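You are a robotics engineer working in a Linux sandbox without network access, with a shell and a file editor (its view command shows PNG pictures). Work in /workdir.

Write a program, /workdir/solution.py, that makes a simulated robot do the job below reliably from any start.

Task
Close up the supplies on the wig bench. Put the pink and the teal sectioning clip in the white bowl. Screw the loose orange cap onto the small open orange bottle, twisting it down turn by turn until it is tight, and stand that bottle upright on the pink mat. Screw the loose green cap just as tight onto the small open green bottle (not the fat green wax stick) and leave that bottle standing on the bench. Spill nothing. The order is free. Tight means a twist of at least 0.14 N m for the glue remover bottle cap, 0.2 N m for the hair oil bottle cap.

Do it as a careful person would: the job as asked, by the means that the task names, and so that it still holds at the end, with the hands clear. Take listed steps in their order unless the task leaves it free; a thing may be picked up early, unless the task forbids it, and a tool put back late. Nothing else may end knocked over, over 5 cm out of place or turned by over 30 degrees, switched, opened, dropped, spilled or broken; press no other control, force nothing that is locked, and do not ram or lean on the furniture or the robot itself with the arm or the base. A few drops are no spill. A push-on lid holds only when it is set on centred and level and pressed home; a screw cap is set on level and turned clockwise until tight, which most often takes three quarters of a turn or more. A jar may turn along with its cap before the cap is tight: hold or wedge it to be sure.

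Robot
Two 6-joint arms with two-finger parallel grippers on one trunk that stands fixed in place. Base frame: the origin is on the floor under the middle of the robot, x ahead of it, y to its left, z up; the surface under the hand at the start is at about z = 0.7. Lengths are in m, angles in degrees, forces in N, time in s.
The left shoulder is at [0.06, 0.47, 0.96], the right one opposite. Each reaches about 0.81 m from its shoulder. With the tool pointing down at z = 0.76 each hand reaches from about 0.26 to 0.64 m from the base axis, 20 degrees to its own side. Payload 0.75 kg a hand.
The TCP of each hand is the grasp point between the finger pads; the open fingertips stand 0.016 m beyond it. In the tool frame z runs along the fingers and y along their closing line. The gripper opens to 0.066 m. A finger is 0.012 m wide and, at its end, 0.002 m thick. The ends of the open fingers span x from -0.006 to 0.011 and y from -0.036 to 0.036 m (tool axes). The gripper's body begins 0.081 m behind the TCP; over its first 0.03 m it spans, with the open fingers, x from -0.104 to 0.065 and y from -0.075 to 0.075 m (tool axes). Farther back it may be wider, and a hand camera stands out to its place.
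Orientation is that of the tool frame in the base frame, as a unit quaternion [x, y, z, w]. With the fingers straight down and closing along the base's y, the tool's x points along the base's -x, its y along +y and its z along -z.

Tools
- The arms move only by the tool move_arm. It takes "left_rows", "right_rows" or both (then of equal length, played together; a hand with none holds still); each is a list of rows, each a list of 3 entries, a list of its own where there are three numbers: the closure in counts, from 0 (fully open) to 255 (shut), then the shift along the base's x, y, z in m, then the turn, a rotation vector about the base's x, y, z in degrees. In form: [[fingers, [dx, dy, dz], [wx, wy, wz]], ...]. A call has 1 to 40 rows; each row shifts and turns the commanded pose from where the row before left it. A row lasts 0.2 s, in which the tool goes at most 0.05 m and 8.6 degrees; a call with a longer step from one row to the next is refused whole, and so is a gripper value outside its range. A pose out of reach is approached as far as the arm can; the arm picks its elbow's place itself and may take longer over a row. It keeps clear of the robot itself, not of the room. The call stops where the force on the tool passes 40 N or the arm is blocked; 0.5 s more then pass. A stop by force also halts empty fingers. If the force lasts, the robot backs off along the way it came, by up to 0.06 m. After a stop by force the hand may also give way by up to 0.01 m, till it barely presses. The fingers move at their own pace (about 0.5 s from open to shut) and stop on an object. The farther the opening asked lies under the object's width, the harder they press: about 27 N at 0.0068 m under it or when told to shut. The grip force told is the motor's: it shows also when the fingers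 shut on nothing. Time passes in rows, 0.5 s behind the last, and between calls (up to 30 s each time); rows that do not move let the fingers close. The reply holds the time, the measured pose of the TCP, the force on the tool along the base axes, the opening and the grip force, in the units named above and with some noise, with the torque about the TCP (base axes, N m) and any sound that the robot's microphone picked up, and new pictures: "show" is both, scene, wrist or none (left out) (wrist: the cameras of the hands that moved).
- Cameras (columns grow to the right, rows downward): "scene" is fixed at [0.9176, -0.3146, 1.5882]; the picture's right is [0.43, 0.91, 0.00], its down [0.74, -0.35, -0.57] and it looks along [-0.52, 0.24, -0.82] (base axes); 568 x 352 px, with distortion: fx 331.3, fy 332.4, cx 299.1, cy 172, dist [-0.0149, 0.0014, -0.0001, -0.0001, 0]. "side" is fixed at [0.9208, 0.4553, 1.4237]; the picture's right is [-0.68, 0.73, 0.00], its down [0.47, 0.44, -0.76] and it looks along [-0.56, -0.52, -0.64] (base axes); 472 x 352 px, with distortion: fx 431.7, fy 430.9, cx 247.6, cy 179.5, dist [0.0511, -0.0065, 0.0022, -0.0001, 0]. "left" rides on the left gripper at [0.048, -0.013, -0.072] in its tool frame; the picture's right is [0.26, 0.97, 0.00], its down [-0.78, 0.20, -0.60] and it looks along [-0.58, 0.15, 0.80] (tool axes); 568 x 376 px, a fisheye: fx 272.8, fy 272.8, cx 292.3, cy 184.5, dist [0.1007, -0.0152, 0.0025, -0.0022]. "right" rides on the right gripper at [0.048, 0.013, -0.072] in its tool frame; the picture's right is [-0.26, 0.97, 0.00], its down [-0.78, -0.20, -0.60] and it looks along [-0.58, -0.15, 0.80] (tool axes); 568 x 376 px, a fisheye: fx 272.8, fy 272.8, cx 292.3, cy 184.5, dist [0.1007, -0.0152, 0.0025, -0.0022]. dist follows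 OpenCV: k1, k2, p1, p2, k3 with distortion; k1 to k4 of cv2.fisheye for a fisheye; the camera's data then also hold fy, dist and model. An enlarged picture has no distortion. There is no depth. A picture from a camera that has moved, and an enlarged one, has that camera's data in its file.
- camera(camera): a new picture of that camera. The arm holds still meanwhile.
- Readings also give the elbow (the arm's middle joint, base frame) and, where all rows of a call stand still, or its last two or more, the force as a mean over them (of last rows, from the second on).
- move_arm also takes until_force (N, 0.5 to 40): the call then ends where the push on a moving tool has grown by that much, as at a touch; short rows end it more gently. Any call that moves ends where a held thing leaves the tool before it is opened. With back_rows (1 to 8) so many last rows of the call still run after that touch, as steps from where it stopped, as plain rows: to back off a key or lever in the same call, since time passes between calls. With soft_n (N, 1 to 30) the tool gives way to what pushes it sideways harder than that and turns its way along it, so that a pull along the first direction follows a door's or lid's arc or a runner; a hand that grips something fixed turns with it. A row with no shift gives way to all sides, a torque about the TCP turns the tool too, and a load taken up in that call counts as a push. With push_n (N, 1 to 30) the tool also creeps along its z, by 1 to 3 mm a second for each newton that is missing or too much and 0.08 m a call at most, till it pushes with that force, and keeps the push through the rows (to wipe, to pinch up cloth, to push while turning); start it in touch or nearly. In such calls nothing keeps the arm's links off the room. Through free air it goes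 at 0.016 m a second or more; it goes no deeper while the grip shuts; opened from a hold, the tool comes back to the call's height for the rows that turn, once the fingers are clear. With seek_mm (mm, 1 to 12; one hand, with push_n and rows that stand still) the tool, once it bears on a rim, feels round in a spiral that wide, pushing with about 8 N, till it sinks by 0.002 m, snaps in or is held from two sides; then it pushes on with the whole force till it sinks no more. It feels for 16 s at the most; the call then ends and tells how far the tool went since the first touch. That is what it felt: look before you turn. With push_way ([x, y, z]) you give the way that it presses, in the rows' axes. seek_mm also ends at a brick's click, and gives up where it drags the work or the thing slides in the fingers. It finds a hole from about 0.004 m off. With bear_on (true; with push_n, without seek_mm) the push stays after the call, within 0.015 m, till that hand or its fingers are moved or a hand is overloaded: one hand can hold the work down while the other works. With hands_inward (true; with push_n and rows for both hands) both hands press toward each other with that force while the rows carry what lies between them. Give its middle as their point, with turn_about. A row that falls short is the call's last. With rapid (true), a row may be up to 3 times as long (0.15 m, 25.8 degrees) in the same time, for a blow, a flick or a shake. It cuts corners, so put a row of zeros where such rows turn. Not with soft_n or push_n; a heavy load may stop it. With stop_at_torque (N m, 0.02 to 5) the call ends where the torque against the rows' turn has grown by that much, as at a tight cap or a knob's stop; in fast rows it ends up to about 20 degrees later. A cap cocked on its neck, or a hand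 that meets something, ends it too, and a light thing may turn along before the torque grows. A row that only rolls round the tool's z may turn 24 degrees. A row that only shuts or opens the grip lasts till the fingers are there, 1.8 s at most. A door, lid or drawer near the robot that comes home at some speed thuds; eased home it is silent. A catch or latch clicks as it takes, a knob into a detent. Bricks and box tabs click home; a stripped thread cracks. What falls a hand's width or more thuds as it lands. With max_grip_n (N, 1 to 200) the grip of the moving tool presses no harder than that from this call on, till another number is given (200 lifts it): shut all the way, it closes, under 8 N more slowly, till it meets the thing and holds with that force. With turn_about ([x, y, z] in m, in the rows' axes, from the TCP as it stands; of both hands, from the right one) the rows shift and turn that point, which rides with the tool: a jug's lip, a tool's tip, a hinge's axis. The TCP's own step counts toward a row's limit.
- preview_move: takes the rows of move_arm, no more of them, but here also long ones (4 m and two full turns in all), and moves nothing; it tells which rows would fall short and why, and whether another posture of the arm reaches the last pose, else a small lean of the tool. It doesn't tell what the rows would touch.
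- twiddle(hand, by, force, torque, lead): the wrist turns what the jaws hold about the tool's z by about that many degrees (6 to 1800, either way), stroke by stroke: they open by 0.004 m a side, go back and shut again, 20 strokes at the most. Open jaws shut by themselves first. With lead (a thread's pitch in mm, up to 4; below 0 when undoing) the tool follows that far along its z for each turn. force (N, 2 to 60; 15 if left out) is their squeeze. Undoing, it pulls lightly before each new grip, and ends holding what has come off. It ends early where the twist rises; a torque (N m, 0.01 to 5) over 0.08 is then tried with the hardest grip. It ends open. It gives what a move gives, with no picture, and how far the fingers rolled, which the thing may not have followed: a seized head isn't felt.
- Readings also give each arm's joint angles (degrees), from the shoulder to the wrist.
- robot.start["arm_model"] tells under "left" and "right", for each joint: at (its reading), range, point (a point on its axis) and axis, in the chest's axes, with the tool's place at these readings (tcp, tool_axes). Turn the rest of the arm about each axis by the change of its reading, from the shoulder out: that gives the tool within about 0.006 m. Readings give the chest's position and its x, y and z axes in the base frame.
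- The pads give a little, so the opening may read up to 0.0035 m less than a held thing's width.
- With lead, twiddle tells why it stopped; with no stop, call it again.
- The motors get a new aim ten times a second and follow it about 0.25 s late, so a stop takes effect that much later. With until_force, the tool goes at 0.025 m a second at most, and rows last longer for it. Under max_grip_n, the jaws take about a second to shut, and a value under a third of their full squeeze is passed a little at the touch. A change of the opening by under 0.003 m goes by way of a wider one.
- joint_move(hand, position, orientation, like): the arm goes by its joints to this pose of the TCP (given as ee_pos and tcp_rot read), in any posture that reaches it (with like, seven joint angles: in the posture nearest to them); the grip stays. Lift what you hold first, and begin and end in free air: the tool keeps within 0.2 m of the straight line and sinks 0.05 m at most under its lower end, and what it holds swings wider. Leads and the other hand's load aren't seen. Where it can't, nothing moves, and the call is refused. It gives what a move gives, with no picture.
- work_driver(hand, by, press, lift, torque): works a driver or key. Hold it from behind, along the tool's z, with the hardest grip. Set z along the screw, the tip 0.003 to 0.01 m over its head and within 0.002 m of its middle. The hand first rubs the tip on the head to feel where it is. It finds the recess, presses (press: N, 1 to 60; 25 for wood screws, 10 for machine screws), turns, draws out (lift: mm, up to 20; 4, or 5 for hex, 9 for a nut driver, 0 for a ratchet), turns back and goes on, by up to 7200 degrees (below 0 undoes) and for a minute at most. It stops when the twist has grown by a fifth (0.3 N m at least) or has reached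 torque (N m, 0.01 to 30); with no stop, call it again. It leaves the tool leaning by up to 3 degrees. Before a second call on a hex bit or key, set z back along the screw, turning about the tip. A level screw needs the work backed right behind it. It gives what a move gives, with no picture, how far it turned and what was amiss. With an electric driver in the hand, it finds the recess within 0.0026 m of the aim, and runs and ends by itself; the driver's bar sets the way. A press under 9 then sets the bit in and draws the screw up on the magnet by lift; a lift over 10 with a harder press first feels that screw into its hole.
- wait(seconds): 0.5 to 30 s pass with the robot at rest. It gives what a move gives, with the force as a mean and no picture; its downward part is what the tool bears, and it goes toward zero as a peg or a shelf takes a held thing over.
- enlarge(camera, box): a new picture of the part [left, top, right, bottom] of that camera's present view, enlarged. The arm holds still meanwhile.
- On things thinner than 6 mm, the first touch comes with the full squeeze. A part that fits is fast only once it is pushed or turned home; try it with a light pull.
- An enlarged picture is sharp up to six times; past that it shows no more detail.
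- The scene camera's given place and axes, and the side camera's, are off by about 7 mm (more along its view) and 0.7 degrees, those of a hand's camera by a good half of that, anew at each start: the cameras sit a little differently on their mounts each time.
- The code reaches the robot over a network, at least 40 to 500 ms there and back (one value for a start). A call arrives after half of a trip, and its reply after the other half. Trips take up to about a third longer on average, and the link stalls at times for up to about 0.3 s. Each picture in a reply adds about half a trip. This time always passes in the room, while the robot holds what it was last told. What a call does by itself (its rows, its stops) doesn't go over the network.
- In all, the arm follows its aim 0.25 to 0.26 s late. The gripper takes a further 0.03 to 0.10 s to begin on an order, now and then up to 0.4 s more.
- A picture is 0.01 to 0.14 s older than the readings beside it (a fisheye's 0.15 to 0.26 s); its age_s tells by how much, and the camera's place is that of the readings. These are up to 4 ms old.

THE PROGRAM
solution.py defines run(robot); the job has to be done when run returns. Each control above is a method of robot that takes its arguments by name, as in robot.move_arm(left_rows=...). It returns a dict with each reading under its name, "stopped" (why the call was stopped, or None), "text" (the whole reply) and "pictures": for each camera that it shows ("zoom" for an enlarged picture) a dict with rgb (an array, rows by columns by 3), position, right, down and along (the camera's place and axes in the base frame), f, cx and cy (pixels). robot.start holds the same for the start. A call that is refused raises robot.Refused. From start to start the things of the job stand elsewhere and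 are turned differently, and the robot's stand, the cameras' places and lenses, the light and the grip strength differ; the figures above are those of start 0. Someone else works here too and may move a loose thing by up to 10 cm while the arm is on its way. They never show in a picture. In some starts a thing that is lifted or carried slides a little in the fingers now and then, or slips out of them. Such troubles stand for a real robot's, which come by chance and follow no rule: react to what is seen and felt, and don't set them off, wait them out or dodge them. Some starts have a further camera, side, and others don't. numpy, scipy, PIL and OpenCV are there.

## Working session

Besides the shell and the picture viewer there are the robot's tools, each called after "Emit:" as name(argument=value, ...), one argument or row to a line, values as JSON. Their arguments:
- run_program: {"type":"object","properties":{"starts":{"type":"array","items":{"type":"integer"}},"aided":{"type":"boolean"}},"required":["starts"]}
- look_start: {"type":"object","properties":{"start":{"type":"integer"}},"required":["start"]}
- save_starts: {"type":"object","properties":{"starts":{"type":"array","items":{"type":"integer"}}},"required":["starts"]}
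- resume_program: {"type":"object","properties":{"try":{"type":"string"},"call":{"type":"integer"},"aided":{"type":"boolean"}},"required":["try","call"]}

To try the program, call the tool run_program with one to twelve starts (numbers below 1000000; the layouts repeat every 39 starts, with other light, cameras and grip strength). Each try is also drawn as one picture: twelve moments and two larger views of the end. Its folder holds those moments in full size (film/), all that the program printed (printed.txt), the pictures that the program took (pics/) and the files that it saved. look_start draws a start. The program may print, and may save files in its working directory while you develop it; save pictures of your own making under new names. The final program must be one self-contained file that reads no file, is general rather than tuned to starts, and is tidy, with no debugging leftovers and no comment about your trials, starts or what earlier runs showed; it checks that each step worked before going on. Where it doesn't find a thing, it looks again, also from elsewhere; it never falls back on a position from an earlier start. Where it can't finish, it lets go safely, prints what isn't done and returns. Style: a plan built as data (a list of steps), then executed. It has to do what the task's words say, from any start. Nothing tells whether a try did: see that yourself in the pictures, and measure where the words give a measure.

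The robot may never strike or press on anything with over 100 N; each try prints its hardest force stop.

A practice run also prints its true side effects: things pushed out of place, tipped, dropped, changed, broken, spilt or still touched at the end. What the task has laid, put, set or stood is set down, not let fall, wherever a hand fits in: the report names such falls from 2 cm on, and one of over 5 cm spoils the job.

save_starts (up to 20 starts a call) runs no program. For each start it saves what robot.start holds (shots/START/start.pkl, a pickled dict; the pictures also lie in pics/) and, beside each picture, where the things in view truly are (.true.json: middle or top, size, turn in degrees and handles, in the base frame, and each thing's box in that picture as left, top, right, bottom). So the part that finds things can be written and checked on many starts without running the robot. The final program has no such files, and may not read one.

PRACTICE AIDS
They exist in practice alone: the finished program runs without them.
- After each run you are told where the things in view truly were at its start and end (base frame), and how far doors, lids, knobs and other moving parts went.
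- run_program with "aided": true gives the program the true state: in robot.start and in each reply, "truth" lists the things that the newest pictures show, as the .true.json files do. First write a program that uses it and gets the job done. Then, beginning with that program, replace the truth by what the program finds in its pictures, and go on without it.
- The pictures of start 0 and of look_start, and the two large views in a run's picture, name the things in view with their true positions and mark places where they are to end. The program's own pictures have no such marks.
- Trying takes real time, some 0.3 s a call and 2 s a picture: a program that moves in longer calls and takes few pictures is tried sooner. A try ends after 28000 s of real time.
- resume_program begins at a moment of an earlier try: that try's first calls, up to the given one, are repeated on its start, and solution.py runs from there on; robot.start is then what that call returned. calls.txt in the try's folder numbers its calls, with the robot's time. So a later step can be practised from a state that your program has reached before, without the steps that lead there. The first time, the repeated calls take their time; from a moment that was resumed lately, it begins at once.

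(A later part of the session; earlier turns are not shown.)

```bash
cd /workdir && cat src/35_things.py src/40_arm.py
```

```text
# ---------------------------------------------------------------- the things

@dataclass(eq=False)
class Shape:
    """A kind of thing. Its frame has the origin in the middle of the underside; a clip's x runs to its tip.

    probes are groups of (points, colour or None for its own, wanted) that tell it in a picture; for
    round things their x points to the camera. balls (x, y, z, radius) stand for it when it is carried.
    """
    name: str
    outline: Callable
    points: np.ndarray
    probes: list
    balls: np.ndarray = None
    width: float = 0.0
    opening: float = FULL_OPENING
    tolerance: float = 0.0007

    def __post_init__(self):
        self.radius, self.height = norm(self.points[:, :2]).max(), self.points[:, 2].max()


CAP = Shape(
    "cap", cap_outline, ring(CAP_RADIUS, (0, CAP_HEIGHT / 2, CAP_HEIGHT)),
    [(np.r_[ring(0.007, [CAP_HEIGHT], range(0, 360, 60)), ring(0.009, [0.007], (-40, 0, 40))], None, True),
     (ring(0.019, [0], (-40, 0, 40)), None, False),
     (ring(0.019, [CAP_HEIGHT + 0.003], (140, 180, 220)), None, False),
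     *[(ring(0.019, [0.008], (side * 65, side * 90, side * 115)), None, False) for side in (-1, 1)],
     (np.r_[ring(0.026, [0], range(-90, 91, 30)), ring(0.026, [CAP_HEIGHT], range(90, 271, 30))], "plain", True)],
    balls=np.array([[0, 0, 0.008, 0.014]]), width=2 * CAP_RADIUS, opening=0.044)
BOTTLE = Shape(
    "bottle", bottle_outline, np.r_[ring(BOTTLE_RADIUS, np.linspace(0, 0.068, 6)), CAP.points + SCREWED * UP],
    [(ring(BOTTLE_RADIUS - 0.002, (0.018, 0.028, 0.038, 0.047), (-40, 0, 40)), None, True),
     (ring(BOTTLE_RADIUS - 0.002, [0.066], (-50, -17, 17, 50)), "white", True),
     (np.r_[ring(0.025, (0.015, 0.04), (-90, 90)), ring(0.023, [0], (-45, 0, 45))], None, False),
     (ring(0.012, (0.106, 0.116), (120, 180, 240)), None, False)],
    balls=lattice([0], [0], (0.014, 0.036, 0.058, 0.08), [0.019]), width=2 * BOTTLE_RADIUS, opening=0.06)
CLOSED_BOTTLE, BOTTLE_BODY = replace(BOTTLE, outline=closed_outline), replace(BOTTLE, outline=body_outline)
BOWL = Shape(
    "bowl", bowl_outline,
    np.concatenate([ring(radius, [height], range(0, 360, 10))
                    for radius, height in np.linspace((BOWL_FOOT_RADIUS, 0), (BOWL_RADIUS, BOWL_HEIGHT), 5)]),
    [(np.r_[ring(0.056, [BOWL_HEIGHT], range(0, 360, 20)), ring(0.03, [0.04], range(0, 360, 60))], None, True),
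     (ring(0.075, [BOWL_HEIGHT], range(80, 281, 20)), None, False),
     (ring(0.085, [0], range(-60, 61, 20)), "wood", True)],
    tolerance=0.0018)
CLIP = Shape(
    "clip", clip_outline, filled(np.concatenate([*clip_corners(-1), *clip_corners(1)])),
    [*[(lattice(np.linspace(0, end * 0.048, 7), [0], [0.009]), None, True) for end in (-1, 1)],
     *[(lattice(span(0.048, 0.016), [side * 0.024], [0.008]), None, False) for side in (-1, 1)],
     *[(lattice((end * 0.075, end * 0.087), [0], [0.008]), None, False) for end in (-1, 1)],
     (lattice(span(0.048, 0.024), (-0.028, 0.028), [0.008]), "plain", True)],
    balls=lattice(span(0.045, 0.015), [0], [0.009], [0.013]), width=0.015, opening=0.032, tolerance=0.0009)


@dataclass(eq=False)
class Thing:
    colour: str
    shape: Shape
    pose: Pose = None  # None till it is found
    base: "Thing" = None  # what it has been put in or on
    snags: tuple = ()  # the places along it where a cord crosses it

    def __str__(self):
        return f"the {self.colour} {self.shape.name}"

    def points(self):
        return self.pose(self.shape.points)

    def drop(self):
        """Notes that it is to be looked for on the bench under its last place."""
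        self.pose, self.base = upright(over(self.pose.p, 0), bearing(self.pose.R[:, 0])), None

    def candidates(self, views, spots):
        """The likeliest places for it among the spots, as (score, pose), the best first."""
        colours = {colour or self.colour for _, colour, _ in self.shape.probes}
        masks = [{colour: view.mask(colour) for colour in colours} for view in views]
        middle = spots + self.shape.probes[0][0][0, 2] * UP
        hints = sum(pick(mask[self.colour] * view.free, view.project(middle)) for view, mask in zip(views, masks))
        spots = spots[hints > 0.3 * np.maximum(sum(view.sees(middle) for view in views), 1)]
        yaws = np.arange(0.0, 180, 5) if self.shape is CLIP else np.zeros(1)
        spots, yaws = np.repeat(spots, len(yaws), 0), np.tile(yaws, len(spots))
        scores = np.ones(len(spots))
        for local, colour, wanted in self.shape.probes:
            hits, seen = 0.0, 0.0
            for view, mask in zip(views, masks):
                angles = (yaws if self.shape is CLIP else bearing(view.pose.p - spots))[:, None]
                pixels = view.project(spots[:, None] + local[:, :1] * heading(angles)
                                      + local[:, 1:2] * heading(angles + 90) + local[:, 2:] * UP)
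                free, coloured = pick(view.free, pixels), pick(mask[colour or self.colour], pixels)
                hits, seen = hits + free * (coloured if wanted else 1 - coloured), seen + free
            scores *= ((hits + (0.025 if wanted else 0.04)) / (seen + 0.05)).mean(1) ** (0.6 if colour else 1)
            spots, yaws, scores = (part[scores > 0.15] for part in (spots, yaws, scores))
        found = []
        while len(scores) and len(found) < 3:
            best = scores.argmax()
            found.append((scores[best], upright(spots[best], yaws[best])))
            others = (apart(spots, spots[best]) > 0.06) & (scores > 0.5 * found[0][0])
            spots, yaws, scores = (part[others] for part in (spots, yaws, scores))
        return found

    def fit(self, view, pose, leeway):
        """Its pose in the view, near the given one, and the share of its outline found."""
        if self.shape is not CLIP:
            return fit_outline(view, self.shape.outline, self.colour, pose, leeway, self.shape.tolerance)
        same, reverse = (fit_outline(view, CLIP.outline, self.colour, start, (*leeway[:3], 0, 0, 6), CLIP.tolerance)
                         for start in (pose, pose.rolled(180)))
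        return reverse if reverse[1] > same[1] + 0.07 else same

    def overflow(self, view, pose):
        """The share of the patch of its colour that lies outside it in this pose."""
        outside = view.unmasked().without([replace(self, pose=pose)], 0.002).free > 0
        _, labels = cv2.connectedComponents(view.mask(self.colour).astype(np.uint8))
        patch = np.isin(labels, labels[~outside]) & (labels > 0)
        return np.sum(patch & outside) / max(patch.sum(), 1)

    def snags_in(self, view, pose):
        beside = lattice(span(0.054, 0.002), (-0.017, 0.017), [0.008])
        pixels = view.project(pose(beside))
        dark = pick(view.strength("dark"), pixels)
        return beside[(dark > np.median(dark) + 0.5) & (pick(view.free, pixels) > 0.99), 0]


# ---------------------------------------------------------------- the arms

UPPER_ARM, FOREARM, HAND, CRANK = 0.30585, 0.3, 0.19974, 11.227
JOINT_LOW = np.array([-170, -100, 20, -170, -100, -172])
JOINT_HIGH = np.array([170, 68, 172, 170, 122, 172])
FINGER_CORNERS = np.array([[-0.004, 0, 0.017], [0.011, 0, 0.017], [-0.004, 0.004, 0.017], [0.011, 0.004, 0.017],
                           [-0.03, 0, -0.06], [0.024, 0, -0.06], [-0.03, 0.04, -0.06], [0.024, 0.04, -0.06],
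                           [0.02, 0.024, -0.03]])
FINGER_BALLS = np.array([[0.003, 0.001, 0.011, 0.006], [0.003, 0.004, 0, 0.008], [0.002, 0.008, -0.015, 0.013],
                         [0, 0.013, -0.032, 0.018], [-0.003, 0.02, -0.055, 0.026]])
HAND_BALLS = np.array([[0.048, 0.01, -0.08, 0.022], [0, 0.055, -0.1, 0.025], [0, 0.02, -0.1, 0.03]])
WRIST_BALLS = np.array([[-0.08, 0, -0.11, 0.03], [0, 0, -0.14, 0.04], [0, 0, -0.2, 0.04]])
TRAVEL_HEIGHT, STEADYING_HEIGHT = 0.16, 0.058
SHORTFALL = re.compile(r"out of reach.*?row (\d+).*?short by ([\d.]+) m and ([\d.]+) degrees")
# The likely size of an arm's flaws: six joint offsets, three sags, and the shift (mm) and turn of the map.
FLAW_SIZES = np.array([1.5, 1.5, 1.5, 3, 3, 3, 0.7, 0.7, 0.5, 10, 10, 3, 0.2, 0.2, 0.7])
SIGHTING_ERROR = np.array([1.5, 1.5, 1.2, 0.3, 0.3, 0.3])


def tool_axes(yaw, lean=0.0, roll=0.0):
    """Fingers down, then swung by `lean` toward the heading `yaw`, then rolled about themselves."""
    return about_z(yaw) @ about_y(180 - lean) @ about_z(roll)


def between(start, end, count):
    """Poses on the straight way from start to end, without the start."""
    change = start.change_to(end)
    return [start.nudged(change * share) for share in np.arange(1, count + 1) / count]


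def strides(start, end, shift, angle):
    """How many steps it takes from start to end, with no more than that shift and that angle in each."""
    return int(max(norm(end.p - start.p) / shift, norm(turn_of(end.R @ start.R.T)) / angle)) + 1


def traced(poses):
    """The way through these poses in short steps."""
    steps = poses[:1]
    for start, end in zip(poses, poses[1:]):
        steps += between(start, end, strides(start, end, 0.015, 8))
    return steps


def sideways(tool):
    return tool.R[2, 2] > -0.3


def hand_balls(opening):
    """Balls (x, y, z, radius) in the tool frame that make up a hand."""
    half = np.r_[FINGER_BALLS + [0, opening / 2, 0, 0], HAND_BALLS]
    return np.r_[half, half * [1, -1, 1, 1], WRIST_BALLS]


OPEN_HAND = hand_balls(FULL_OPENING)


def placed(balls, pose):
    return np.c_[pose(balls[:, :3]), balls[:, 3]]


def surfaces(balls):
    """Points on each of the balls."""
    return balls[:, None, :3] + balls[:, None, 3:] * unit(lattice(*[(-1, 0, 1)] * 3))


def levers(joints):
    """How far the upper arm, the forearm and the hand each stand out."""
    return np.sin(np.radians(np.cumsum(joints[[1, 2, 4]]) + [CRANK, 0, 0])) * [UPPER_ARM, FOREARM, HAND]


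def joint_errors(joints, flaws):
    """How far each joint truly lies from its reading."""
    elbow, wrist, tip = levers(joints)
    return flaws[:6] + [0, flaws[6] * (3 * elbow + 2 * wrist + tip), flaws[7] * (3 * wrist + 1.5 * tip), 0, flaws[8] * 5 * tip, 0]


def joint_lags(joints):
    """How far each joint trails its command when it goes down and when it goes up."""
    elbow, wrist, tip = levers(joints)
    return np.array([[-0.15, -1.55 - 5 * elbow, -0.8 + 2 * tip, -0.2, -0.25 - 2 * tip, -0.2],
                     [0.15, 0.6 - 1.9 * (elbow + wrist + tip), 0.15 + tip, 0.2, 0.25 - tip, 0.2]])


class Arm:
    """One arm. Poses are those on the bench map unless they are called motor poses."""

    def __init__(self, link, side):
        self.link, self.side = link, side
        self.mirror = -1 if side == "left" else 1
        self.shoulder = np.array([0.06, -0.47 * self.mirror, 0.96])
        self.flaws, self.sightings, self.footing = np.zeros(len(FLAW_SIZES)), [], upright(np.zeros(3))
        self.aim = self.reading()
        self.trim = np.zeros((2, 6))
        self.opening = FULL_OPENING
        self.mount = None  # the camera in the tool frame
        self.held, self.load = None, None  # the carried thing, and its pose in the tool frame

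    def read(self, name):
        return np.array(self.link.readings[f"{self.side}_{name}"])

    def reading(self):
        return Pose(self.read("ee_pos"), Rotation.from_quat(self.read("tcp_rot")).as_matrix())

    def azimuth(self, point):
        return bearing(point - self.shoulder)

    def pose(self):
        joints = self.inverse(self.reading())
        return self.footing @ self.forward(joints + joint_errors(joints, self.flaws))

    def joints(self, pose):
        """The joint readings at which the tool truly has this pose."""
        joints = self.inverse(self.footing.inverse() @ pose)
        return joints - joint_errors(joints - self.flaws[:6], self.flaws)

    def found_at(self, pose):
        """Notes where the tool truly is now, and works out the arm's flaws from all such sightings."""
        self.sightings = [(joints, seen) for joints, seen in self.sightings if norm(seen.p - pose.p) > 0.04]
        self.sightings.append((self.inverse(self.reading()), pose))
        pivot = upright([0.45, 0, BENCH])

        def footing(flaws):
            return pivot.nudged(flaws[9:]) @ pivot.inverse()

        def misses(flaws):
            base = footing(flaws)
            return np.array([seen.change_to(base @ self.forward(joints + joint_errors(joints, flaws))) / SIGHTING_ERROR
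                             for joints, seen in self.sightings])

        for softness in (8, 3, 2):
            trust = 1 / np.hypot(1, norm(misses(self.flaws)) / softness)[:, None]
            self.flaws = least_squares(lambda x: np.r_[(trust * misses(x)).ravel(), x / FLAW_SIZES], self.flaws, max_nfev=3).x
        self.footing = footing(self.flaws)

    def forward(self, joints):
        base = about_z(self.mirror * joints[0])
        upper, fore = base @ about_y(joints[1] + CRANK), base @ about_y(joints[1] + joints[2])
        axes = fore @ about_z(self.mirror * joints[3]) @ about_y(joints[4]) @ about_z(self.mirror * joints[5])
        return Pose(self.shoulder + UPPER_ARM * upper[:, 2] + FOREARM * fore[:, 2] + HAND * axes[:, 2], axes)

    def inverse(self, motor):
        wrist = motor.p - HAND * motor.R[:, 2] - self.shoulder
        reach = norm(wrist)
        raised, dropped = (np.degrees(np.arccos(min((a * a + reach * reach - b * b) / (2 * a * reach), 1)))
                           for a, b in ((UPPER_ARM, FOREARM), (FOREARM, UPPER_ARM)))
        upper, fore = tilt_of(wrist / reach) - raised, tilt_of(wrist / reach) + dropped
        rest = (about_z(bearing(wrist)) @ about_y(fore)).T @ motor.R
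        sign = 1 if rest[0, 2] >= 0 else -1
        roll, bend = bearing(sign * rest[:, 2]), sign * tilt_of(rest[:, 2])
        twist = bearing(((about_z(roll) @ about_y(bend)).T @ rest)[:, 0])
        return np.array([self.mirror * bearing(wrist), upper - CRANK, fore - upper + CRANK,
                         self.mirror * roll, bend, self.mirror * twist])

    def reaches(self, pose, spare=0.0):
        joints = self.joints(pose.shifted(spare * heading(self.azimuth(pose.p))))
        bend = -joints[4] if sideways(pose) else joints[4]
        if bend < 12 or np.any((joints < JOINT_LOW) | (joints > JOINT_HIGH)):
            return False
        x, _, z, radius = placed(OPEN_HAND, self.forward(joints)).T
        return np.all(np.hypot(np.maximum(x - TRUNK_FRONT, 0), np.maximum(z - TRUNK_TOP, 0)) > radius + TRUNK_MARGIN)

    def way_out(self, tool):
        """Where the fingers are just clear of what they were round, and where the hand is clear of everything."""
        near = tool.along(-0.035)
        rise = max(BENCH + TRAVEL_HEIGHT - near.p[2], 0)
        high = near.shifted(rise * UP) if sideways(tool) else near.along(rise / tool.R[2, 2])
        wrist = high.along(-HAND).p - self.shoulder
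        return near, high.shifted(-unit(wrist) * np.clip(norm(wrist) - 0.58, 0, 0.015))

    def strain(self, pose):
        """A cost for a twisted wrist and a stretched arm."""
        joints = self.joints(pose)
        return (0.3 * (joints[5] / 90) ** 2 + 0.3 * (joints[3] / 45) ** 2
                + max(joints[1] - 62, 0) ** 2 / 30 + max(45 - joints[2], 0) ** 2 / 400)

    def lookout(self, inward, distance=0.33, lean=-10):
        """A pose high over the bench, turned by that angle toward the other arm."""
        yaw = self.mirror * inward
        return Pose(over(self.shoulder + distance * heading(yaw), 0.32), tool_axes(yaw, lean))

    def send(self, aims):
        """Commands these motor poses one after the other, as far as the arm can follow."""
        steps, closure = [self.aim], int(round(255 * (1 - self.opening / FULL_OPENING)))
        for aim in aims:
            steps += between(steps[-1], aim, strides(steps[-1], aim, 0.048, 8.3))
        for index in range(0, len(steps) - 1, 40):
            part = steps[index:index + 41]
            changes = [start.change_to(end) for start, end in zip(part, part[1:])]
            rows = [[closure, (change[:3] / 1000).tolist(), change[3:].tolist()] for change in changes]
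            self.aim = part[-1]
            short = SHORTFALL.search(self.move("move_arm", **{f"{self.side}_rows": rows}))
            if short:
                row = int(short[1]) - 1
                sizes = norm(changes[row].reshape(2, 3))
                missing = sizes @ [1000 * float(short[2]), float(short[3])] / (sizes @ sizes + 1e-9)
                self.aim = part[row].nudged(changes[row] * max(1 - missing, 0))
                return

    def move(self, name, **arguments):
        reply = self.link.call(name, **arguments)
        if self.held:
            self.held.pose = self.pose() @ self.load
        if reply["stopped"]:
            self.aim = self.reading()
            raise Trouble(f"the {self.side} arm {reply['stopped'].split(';')[0]}")
        if self.held and not self.grips(self.held):
            raise Trouble(f"{self.held} has left the fingers")
        return reply["text"]

    def glide(self, goal, speed=0.06, free=True):
        """Goes straight to the goal, leading each joint by its lag. In free air it learns the lags."""
        start, end = self.reading(), self.forward(self.joints(goal))
        count = strides(start, end, 0.2 * speed, 6)
        before = self.inverse(start)
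        lag, aims = self.inverse(self.aim) - before, []
        for pose in between(start, end, count):
            joints = self.inverse(pose)
            rising, moving = joints > before, np.abs(joints - before) * count > 0.04
            lag = np.where(moving, np.choose(rising, joint_lags(joints) + self.trim), lag)
            aims.append(self.forward(joints + lag))
            before = joints
        self.send(aims + aims[-1:])
        if free and norm(self.reading().p - end.p) > 0.014:
            raise Trouble(f"the {self.side} hand met something")
        reached = self.inverse(self.reading())
        for j in np.flatnonzero(moving & (free and not self.bears())):
            self.trim[int(rising[j]), j] += np.clip(joints[j] - reached[j], -0.6, 0.6)
        self.trim = np.clip(self.trim, -0.9, 0.9)

    def bears(self):
        """Whether more pushes up on the hand than the joints' friction accounts for."""
        return self.read("ft_force")[2] > 17

    def rest(self):
        """Takes the lead off the joints, so that they do not creep on."""
        joints = self.inverse(self.reading())
        self.send([self.forward(joints + (joint_lags(joints) + self.trim).mean(0))])

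    def is_at(self, goal, tolerance):
        pose = self.pose()
        return norm((pose.p - goal.p) * [1, 1, 0.7]) < tolerance and norm(turn_of(pose.R @ goal.R.T)) < 800 * tolerance

    def settle(self, goal, tolerance=0.0015, speed=0.06):
        for _ in range(6):
            self.glide(goal, speed)
            if self.is_at(goal, tolerance) or self.bears():
                break
        self.rest()

    def swing(self, goal):
        """Goes by the joints, through free air."""
        joints = self.joints(goal)
        joints += np.choose(joints > self.inverse(self.reading()), joint_lags(joints))
        aim = self.forward(joints)
        self.move("joint_move", hand=self.side, position=aim.p.tolist(), like=np.insert(joints, 2, 0).tolist(),
                  orientation=Rotation.from_matrix(aim.R).as_quat().tolist())
        self.aim, self.trim = aim, np.zeros((2, 6))

    def press(self, depth):
        """Bears down on what is under the hand, by aiming that far below it."""
        self.send([self.aim.shifted(-depth * UP)])

    def twist(self, angle):
        """Rolls the hand clockwise and returns the torque that is read against it."""
        self.send([self.aim.rolled(angle)])
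        return -self.read("moment") @ self.reading().R[:, 2]

    def grip(self, opening):
        if opening != self.opening:
            self.opening = opening
            self.send([self.aim])

    def grips(self, thing):
        return -0.005 < self.read("width") - thing.shape.width < 0.002

    def steadied(self):
        """The pose of the bottle that stands on the bench between the fingers."""
        pose = self.pose() @ self.load
        return upright(pose.along(STEADYING_HEIGHT).p - STEADYING_HEIGHT * UP, bearing(pose.R[:, 0]))

    def fingers(self):
        """Points all through each finger."""
        corners = FINGER_CORNERS + [0, self.read("width") / 2 - 0.0005, 0]
        return [self.pose()(filled(corners * [1, side, 1])) for side in (1, -1)]

    def body(self):
        """Points on each of the balls that make up the arm."""
        pose, elbow = self.pose(), self.read("elbow")
        links = np.r_[np.linspace(self.shoulder, elbow, 7), np.linspace(elbow, pose.along(-HAND).p, 7)]
        return np.r_[surfaces(np.c_[links, np.full(len(links), 0.05)]), pose(surfaces(hand_balls(self.read("width"))))]


class Link:
    """The calls to the robot, and its latest readings."""

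    def __init__(self, robot):
        self.robot, self.readings = robot, robot.start

    def call(self, name, **arguments):
        try:
            reply = getattr(self.robot, name)(**arguments)
        except self.robot.Refused as refusal:
            raise Trouble(f"{name} was refused: {refusal}") from refusal
        if "left_ee_pos" in reply:
            self.readings = reply
        return reply
```

```bash
cd /workdir && cat src/50_eyes.py src/60_planner.py
```

```text
# ---------------------------------------------------------------- looking

LEAST_MATCH = 0.2
LEAST_SUPPORT = {"cap": 0.6, "bottle": 0.5, "bowl": 0.5, "clip": 0.65}
# How far a thing may be from where it is thought to be: shifts in mm and turns in degrees.
ROUGHLY, CLOSELY, IN_HAND = (8, 8, 1.5, 0.5, 0.5, 0), (4, 4, 2.5, 0.5, 0.5, 0), (5, 5, 5, 4, 4, 0)


class Eyes:
    """Takes the pictures, and keeps the bench map and the poses of the things and the hands up to date."""

    def __init__(self, link, arms, things):
        self.link, self.arms, self.things = link, {arm.side: arm for arm in arms}, things
        self.bench, self.wood = Bench(), {}
        pictures = link.readings["pictures"]
        middle = over(np.mean([arm.pose().p for arm in arms], 0) + [0.15, 0, 0], 0)
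        for arm in arms:
            view = View(pictures[arm.side])
            tool, _ = fit_outline(view, finger_outline, "dark", arm.pose(), (6, 6, 6, 0, 0, 0))
            arm.mount = tool.inverse() @ view.pose
        self.latest = {camera: self.view_of(pictures[camera], camera) for camera in ("scene", *self.arms)}
        for camera, view in self.latest.items():
            view.wood = self.wood[camera] = self.bench.wood_tone(view, middle)
        self.map_bench(self.latest["scene"], middle)

    def view_of(self, picture, camera):
        view = View(picture, camera)
        view.wood = self.wood.get(camera, view.wood)
        if camera in self.arms:
            view.pose = self.arms[camera].pose() @ self.arms[camera].mount
        for side, arm in self.arms.items():
            for part in arm.fingers() if side == camera else arm.body():
                view.hide(part, 0 if side == camera else 0.001)
        return view

    def enlarged(self, camera, centre, half):
        size = self.latest[camera].free.shape[::-1]
        centre = np.clip(centre, 0, size)
        box = np.clip([centre - half, centre + half], 0, size).astype(int).ravel().tolist()
        return self.view_of(self.link.call("enlarge", camera=camera, box=box)["pictures"]["zoom"], camera)

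    def zoom(self, camera, point, radius):
        """An enlarged picture of what lies within that radius of the point."""
        lens = copy.copy(self.latest[camera])
        if camera in self.arms:
            lens.pose = self.arms[camera].pose() @ self.arms[camera].mount
        return self.enlarged(camera, lens.project(point), max(radius * lens.scale(point), 24))

    def map_bench(self, scene, middle):
        size = np.array(scene.free.shape[::-1])
        half = 0.22 * scene.scale(middle) * size / size[0]
        for centre in scene.project(middle) + 2 * half * lattice((-1, 0, 1), (-1, 0, 1)):
            if np.all((centre > -half / 2) & (centre < size + half / 2)):
                self.bench.add(self.enlarged("scene", centre, half + 4))

    def known(self):
        return [thing for thing in self.things if thing.pose]

    def contents(self, base):
        return [thing for thing in self.things if base and thing.base is base]

    def view(self, camera, mapping=False):
        """A new picture. That of a hand's camera also tells where the hand is."""
        view = self.latest[camera] = self.view_of(self.link.call("camera", camera=camera)["pictures"][camera], camera)
        if camera in self.arms:
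            arm, bare = self.arms[camera], view.without(self.known())
            share, matched = self.bench.register(bare)
            tool = bare.pose @ arm.mount.inverse()
            if share > LEAST_MATCH:
                arm.found_at(tool)
                if mapping and arm.is_at(tool, 0.004):
                    self.bench.extend(matched)
                    self.bench.add(bare)
            view.pose = arm.pose() @ arm.mount
        return view

    def close_look(self, camera, thing, pose):
        shape = thing.shape
        view = self.zoom(camera, pose.along(shape.height / 2).p, max(shape.radius, shape.height / 2) + 0.02)
        return view.without([arm.held for arm in self.arms.values() if arm.side == camera and arm.held not in (None, thing)])

    def confirm(self, thing, views, candidates):
        """Takes the thing to be the best of the candidates whose outline shows in a close look, if any does."""
        best = 0.0
        for score, pose in candidates:
            showing = [view for view in views if score > best and view.sees(pose(thing.shape.points)).mean() > 0.8]
            for view in sorted(showing, key=lambda view: -view.scale(pose.p))[:2]:
                look = self.close_look(view.camera, thing, pose)
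                fitted, support = thing.fit(look, pose, ROUGHLY)
                if thing.shape is CLIP:
                    support -= min(2 * thing.overflow(look, fitted), 0.3)
                if support > max(LEAST_SUPPORT[thing.shape.name], best / score):
                    best, thing.snags = score * support, thing.snags_in(look, fitted) if thing.shape is CLIP else ()
                    self.note(thing, fitted)
                    break
        return best > 0

    def find(self, thing, views):
        """Looks for the thing where it was, and then wherever the views show something like it."""
        if thing.base:
            return thing.shape is CAP or any(self.shows_inside(view, thing) for view in views)
        others = [other for other in self.known() if other is not thing and other.shape is not BOWL and not other.base]
        views = [view.without(others) for view in views]
        spots = lattice(np.arange(0.15, 0.82, 0.003), np.arange(-0.75, 0.6, 0.003), [BENCH])
        if thing.pose:
            if self.confirm(thing, views, [(1, thing.pose)]):
                return True
            spots = spots[apart(spots, thing.pose.p) < 0.35]
        return self.confirm(thing, views, thing.candidates(views, spots))

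    def note(self, thing, pose):
        """Notes where the thing stands; it keeps its height, and what is in or on it goes along."""
        pose = upright(over(pose.p, thing.pose.p[2] - BENCH if thing.pose else 0), bearing(pose.R[:, 0]))
        for other in self.contents(thing):
            other.pose = other.pose.shifted(pose.p - thing.pose.p)
        thing.pose = pose

    def survey(self, things):
        """Looks for the things with every camera. Returns those that did not show."""
        views = [self.view(camera, mapping=True) for camera in self.latest]
        missing = [thing for thing in things if not self.find(thing, views)]
        for view in views:
            self.bench.learn(view, self.known())
        return missing

    def shows_inside(self, view, clip):
        """Whether the view shows the clip's colour inside its bowl."""
        disc = lattice(span(0.045, 0.003), span(0.045, 0.003), [0.04])
        pixels = view.project(clip.base.pose(disc[norm(disc[:, :2]) < 0.045]))
        return pick(view.mask(clip.colour) * view.free, pixels).mean() > 0.06

    def locate(self, view, thing, leeway):
        pose, support = thing.fit(view, thing.pose, leeway)
        if support < 0.75 * LEAST_SUPPORT[thing.shape.name]:
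            raise Trouble(f"{thing} does not show where it should be")
        return pose

    def measure(self, arm, thing, leeway=CLOSELY):
        """The pose in which the hand's camera shows the thing."""
        expected, pose = thing.pose, self.locate(self.close_look(arm.side, thing, thing.pose), thing, leeway)
        self.note(thing, pose)
        if pose.R[:, 0] @ expected.R[:, 0] < 0:
            raise Trouble(f"{thing} lies the other way round")
        return pose

    def measure_load(self, arm):
        """Measures how the carried thing sits in the fingers."""
        thing = arm.held
        seen, support = thing.fit(self.close_look(arm.side, thing, thing.pose), thing.pose, IN_HAND)
        if support > LEAST_SUPPORT[thing.shape.name]:
            thing.pose, arm.load = seen, arm.pose().inverse() @ seen

    def cap_over(self, holder, cap):
        """The cap's pose in the frame of the bottle that this hand steadies, as that hand's camera shows them."""
        bottle = replace(holder.held, pose=holder.steadied(), shape=BOTTLE_BODY if cap.base else BOTTLE)
        view = self.zoom(holder.side, bottle.pose.along(SEATED).p, 0.04).unmasked()
        bottle = self.locate(view, bottle, (2, 2, 2, 0.7, 0.7, 0))
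        view.hide(bottle(ring(NECK_RADIUS, (NECK_FOOT, BOTTLE_HEIGHT))), 0.0005)
        if cap.base:
            return bottle.inverse() @ self.locate(view, replace(cap, pose=bottle.along(SCREWED)), (0.5, 0.5, 3, 2, 2, 0))
        return bottle.inverse() @ self.locate(view, cap, (4, 4, 3, 2, 2, 0))


# ---------------------------------------------------------------- choosing holds, places and ways

def hold(contact, pad, lean, yaw=0.0, cant=0.0):
    """The tool pose, in a thing's frame, that puts this point of the pads on that point of the thing."""
    axes = about_z(yaw) @ turn([cant, 0, 0]) @ tool_axes(0, lean)
    return Pose(contact - axes @ pad, axes)


PAD_END, PAD_MIDDLE = np.array([0.003, 0, 0.01]), np.array([0.003, 0, 0.004])
HOLDS = {
    "bottle": [(abs(lean - 15) / 100, hold(0.048 * UP, PAD_MIDDLE, lean)) for lean in (0, 15, 30, 45)],
    "cap": [(lean / 150, hold(0.009 * UP, PAD_END, lean)) for lean in (0, 12, 24, 35, 45)],
    "clip": [(15 * abs(place + 0.012) + abs(lean) / 100 + abs(cant) / 6,
              hold([place, 0, 0.0085 + abs(cant) / 4000], PAD_END, lean, yaw, cant))
             for place, lean, yaw, cant in lattice((-0.028, -0.012, 0.002, 0.014), span(30, 15), (0, 180), span(12, 12))]}
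SIDE_HOLD = hold(STEADYING_HEIGHT * UP, [0, 0, 0.008], 80)
TWIST_HOLD = hold(0.009 * UP, [0.001, 0, 0.009], 0)
TWIST_STEP = 6


def hover(goal):
    """Where a thing is brought, level, before it is lowered to the goal."""
    return upright(goal.p + (0.018 + 0.0006 * tilt_of(goal.R[:, 2])) * UP, bearing(goal.R[:, 0]))


class Room:
    """What a hand must keep clear of, and what lies low enough that it merely should."""

    def __init__(self, bench, bodies):
        self.tall = cKDTree(np.concatenate([bench.tall_points(), *(body.reshape(-1, 3) for body in bodies)]))
        self.low = cKDTree(bench.low_points())

    def crowding(self, balls, poses, least=0.002, headroom=0.008):
        """A cost for how close the balls come to anything in these poses."""
        centres = np.array([pose(balls[:, :3]) for pose in poses])
        tall, low = ((tree.query(centres, distance_upper_bound=0.1)[0] - balls[:, 3]).min(0) for tree in (self.tall, self.low))
        if tall.min() < least:
            return np.inf
        return 2 * np.sum(np.maximum(1 - tall / 0.025, 0) ** 2) + 0.5 * np.sum(np.clip(1 - low / headroom, 0, 2))


@dataclass
class Station:
    """Where a bottle stands while one hand steadies it, along the pose's x, and the other turns its cap."""
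    cost: float
    pose: Pose = None
    holder: Arm = None
    twister: Arm = None

    def points(self):
        tool, hand = self.pose @ SIDE_HOLD, surfaces(hand_balls(BOTTLE.opening)).reshape(-1, 3)
        return np.r_[self.pose(BOTTLE.points), tool(hand), tool.along(-0.035)(hand)]


class Planner:
    """Goals for a thing are lists of (cost, its pose); a round thing may be turned in any of them."""

    def __init__(self, arms, eyes):
        self.arms, self.eyes, self.bench = arms, eyes, eyes.bench

    def room(self, *ignored, station=None):
        loose = [thing for thing in self.eyes.known() if not (thing.shape is CAP and thing.base)]
        bodies = [thing.points() for thing in loose if thing not in ignored]
        bodies += [arm.body() for arm in self.arms if arm.held and arm not in ignored]
        return Room(self.bench, bodies + ([station.points()] if station else []))

    def effort(self, arm, tool, opening, room, spare=0.006):
        """The cost of bringing the open hand to this pose and away again."""
        near, high = arm.way_out(tool)
        if not (arm.reaches(tool, spare) and arm.reaches(near, spare) and arm.reaches(high)):
            return np.inf
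        return arm.strain(tool) + room.crowding(hand_balls(opening), [tool, tool.along(-0.018), near, *between(near, high, 4)])

    def easiest(self, arm, thing, grasp, goals, room):
        """The goal that is easiest for this arm with this hold: (cost, pose)."""
        best = np.inf, None
        for cost, goal in sorted(goals, key=first):
            if cost < best[0] and apart(goal.p, arm.shoulder) < 0.75:
                yaws = arm.azimuth(goal.p) + span(90, 15)
                poses = [goal] if thing.shape is CLIP else [upright(goal.p, yaw) for yaw in yaws]
                for pose in poses if tilt_of(goal.R[:, 2]) < 10 or arm.reaches(hover(goal) @ grasp, 0.006) else ():
                    best = min(best, (cost + self.effort(arm, pose @ grasp, thing.shape.opening, room), pose), key=first)
        return best

    def takings(self, arm, thing, room):
        """The ways for the arm to take the thing, as (cost, its pose, hold), the easiest first."""
        ways = []
        for cost, grasp in HOLDS[thing.shape.name]:
            cost, pose = self.easiest(arm, thing, grasp, [(cost, thing.pose)], room)
            ways.append((cost + (self.freeing(arm, thing, grasp, room)[0] if pose else 0), pose, grasp))
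        return sorted(ways, key=first)

    def fetching(self, arm, thing, room):
        return self.takings(arm, thing, room)[0][0]

    def freeing(self, arm, thing, grasp, room):
        """How to draw the thing out from under a cord, or as far as there is room: (cost, shift)."""
        if not len(thing.snags):
            return 0.0, np.zeros(3)
        place = grasp(PAD_END)[0]
        way = np.sign(place - np.mean(thing.snags))
        length = np.max(way * thing.snags) + thing.shape.radius + 0.012
        cost = 15 * length + 6 * max(1 - np.abs(thing.snags - place).min() / 0.018, 0)
        balls = np.r_[hand_balls(thing.shape.width), placed(thing.shape.balls, grasp.inverse())]
        for share in (1, 0.75, 0.5, 0):
            shift = way * length * share * thing.pose.R[:, 0]
            poses = traced([thing.pose @ grasp, (thing.pose @ grasp).shifted(shift)])
            if not share or arm.reaches(poses[-1], 0.006) and room.crowding(balls, poses) < np.inf:
                return cost + 4 * (1 - share), shift

    def transfer(self, thing, goals, arms, ignored=(), station=None):
        """The best (arm, pose of the thing, hold) to take it with and put it at a goal, or None."""
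        least, best = np.inf, None
        for arm in arms:
            there = self.room(thing, *ignored, station=station)
            for cost, pose, grasp in self.takings(arm, thing, self.room(thing, station=station)):
                if cost < least:
                    cost += self.easiest(arm, thing, grasp, goals, there)[0]
                    least, best = min((least, best), (cost, (arm, pose, grasp)), key=first)
        return best

    def route(self, arm, end):
        """Poses for the hand to pass on its way to that one; it keeps low if it can."""
        start, balls = arm.pose(), hand_balls(arm.read("width"))
        if arm.held:
            balls = np.r_[balls, placed(arm.held.shape.balls, arm.load)]
        ends = [Pose(pose.p, about_z(-arm.azimuth(pose.p)) @ pose.R) for pose in (start, end)]
        bends = [(0.0, between(*ends, 2)[0])] + list(itertools.product((-0.14, -0.09, -0.05, 0.05, 0.09, 0.14), between(*ends, 4)[:3]))
        room, least, best = self.room(arm, arm.held), np.inf, None
        lowest = min(start.p[2] + 0.015, BENCH + 0.2) if arm.held else min(start.p[2], end.p[2])
        for rise, (aside, bend) in itertools.product((0, 0.015, 0.045, 0.075, 0.11), bends):
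            cost = 10 * rise + 15 * max(lowest + rise - end.p[2], 0) + 6 * abs(aside)
            if cost < least:
                point = bend.p + aside * heading(bearing(end.p - start.p) + 90)
                poses = [start, Pose(point, about_z(arm.azimuth(point)) @ bend.R), end]
                poses = [pose.shifted(max(lowest + rise - pose.p[2], 0) * UP) for pose in poses] + [end]
                way = traced([start, *poses])[1:]
                cost += 0.3 * sum(room.crowding(balls, [pose], -0.005, 0.03) for pose in way[1:])
                if cost < least and all(arm.reaches(pose) for pose in way):
                    least, best = cost, poses
        if not best:
            raise Trouble(f"the {arm.side} hand finds no free way")
        return best

    def spots(self, thing, clearance, station=None):
        """Goals on the bare bench with that much room round the thing, cheaper the nearer they are."""
        points = self.bench.ground[::3, ::3][self.bench.bare()[::3, ::3] > thing.shape.radius + 0.012]
        gaps = self.room(thing, *self.arms, station=station).tall.query(points + 0.02 * UP)[0]
        yaws = bearing(thing.pose.R[:, 0]) + (span(135, 45) if thing.shape is CLIP else np.zeros(1))
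        return [(8 * apart(point, thing.pose.p), upright(point, yaw))
                for point in points[gaps > thing.shape.radius + clearance] for yaw in yaws]

    def shared_spots(self, thing):
        """A few goals on the bare bench where either hand can take the thing."""
        room, goals = self.room(thing), []
        spots = [(max(apart(pose.p, arm.shoulder) for arm in self.arms), pose) for _, pose in self.spots(thing, 0.035)]
        for _, pose in sorted(spots, key=first)[:30]:
            goals.append((sum(self.fetching(arm, replace(thing, pose=pose, snags=()), room) for arm in self.arms), pose))
        return goals

    def mat_spots(self, thing):
        depth = self.bench.mat()[::2, ::2]
        room = self.room(thing)
        goals = [upright(point + MAT_HEIGHT * UP) for point in self.bench.ground[::2, ::2][depth > 0.03]]
        return [(30 * (depth.max() - inside) + room.crowding(thing.shape.balls + [0, 0, 0.02, 0.01], [goal]), goal)
                for inside, goal in zip(depth[depth > 0.03], goals)]

    def bowl_spots(self, clip, bowl):
        """A clip is too long to lie flat in the bowl: its tip goes on the floor and its handle on the rim."""
        leaning = [Pose(np.array([-0.015, aside, 0.036]), about_y(29)) for aside in (-0.016, -0.011, 0.011, 0.016)]
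        goals = [(60 * abs(pose.p[1]), upright(bowl.pose.p, yaw) @ pose) for yaw in range(0, 360, 15) for pose in leaning]
        for other in self.eyes.contents(bowl):
            lying = cKDTree(other.points())
            goals = [(cost, goal) for cost, goal in goals if lying.query(goal(CLIP.balls[:, :3]))[0].min() > 0.01]
        room = self.room(clip, bowl, *self.eyes.contents(bowl))
        return [(cost + room.crowding(CLIP.balls, [goal, hover(goal)]), goal) for cost, goal in goals]

    def stroke(self, twister, cap):
        """The rolls of the hand, about the seated cap, that make up one stroke."""
        room, rolls = self.room(twister, cap.base), span(96, TWIST_STEP)
        costs = [self.effort(twister, cap.pose @ TWIST_HOLD.rolled(roll), CAP.opening, room, 0) for roll in rolls]
        for count in (19, 13, 8):
            totals = [sum(costs[index:index + count]) for index in range(len(rolls) - count + 1)]
            if min(totals) < np.inf:
                return rolls[np.argmin(totals):][:count]
        raise Trouble(f"the {twister.side} hand cannot turn {cap} there")

    def station(self, bottle, cap, *ignored):
        """The best station for the bottle, were the ignored things gone."""
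        room, best = self.room(bottle, *ignored, *([cap] if cap.base else [])), Station(np.inf)
        points = self.bench.ground[::2, ::2][self.bench.bare()[::2, ::2] > BOTTLE_RADIUS + 0.008]
        spots = sorted([(0.0, bottle.pose.p)] + [(1 + 2 * apart(point, bottle.pose.p), point) for point in points], key=first)
        for holder, twister in itertools.permutations(self.arms):
            fetching = 0.0 if cap.base else min(self.fetching(twister, cap, self.room(cap, bottle, *ignored)), 5)
            for cost, point in spots:
                cost += fetching + (0.0 if cap.base else 40 * max(0.12 - apart(point, cap.pose.p), 0))
                if cost < best.cost and apart(point, twister.shoulder) < 0.6 and apart(point, holder.shoulder) < 0.73:
                    cost += room.crowding(BOTTLE.balls[1:], [upright(point)])
                    for pose in [upright(point, holder.azimuth(point) + yaw) for yaw in span(50, 10)]:
                        total = cost + self.effort(holder, pose @ SIDE_HOLD, BOTTLE.opening, room)
                        if total < best.cost:
                            total += self.effort(twister, pose.along(SEATED) @ TWIST_HOLD, CAP.opening, room, 0.012)
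                        if total < best.cost:
                            best = Station(total, pose, holder, twister)
        return best
```

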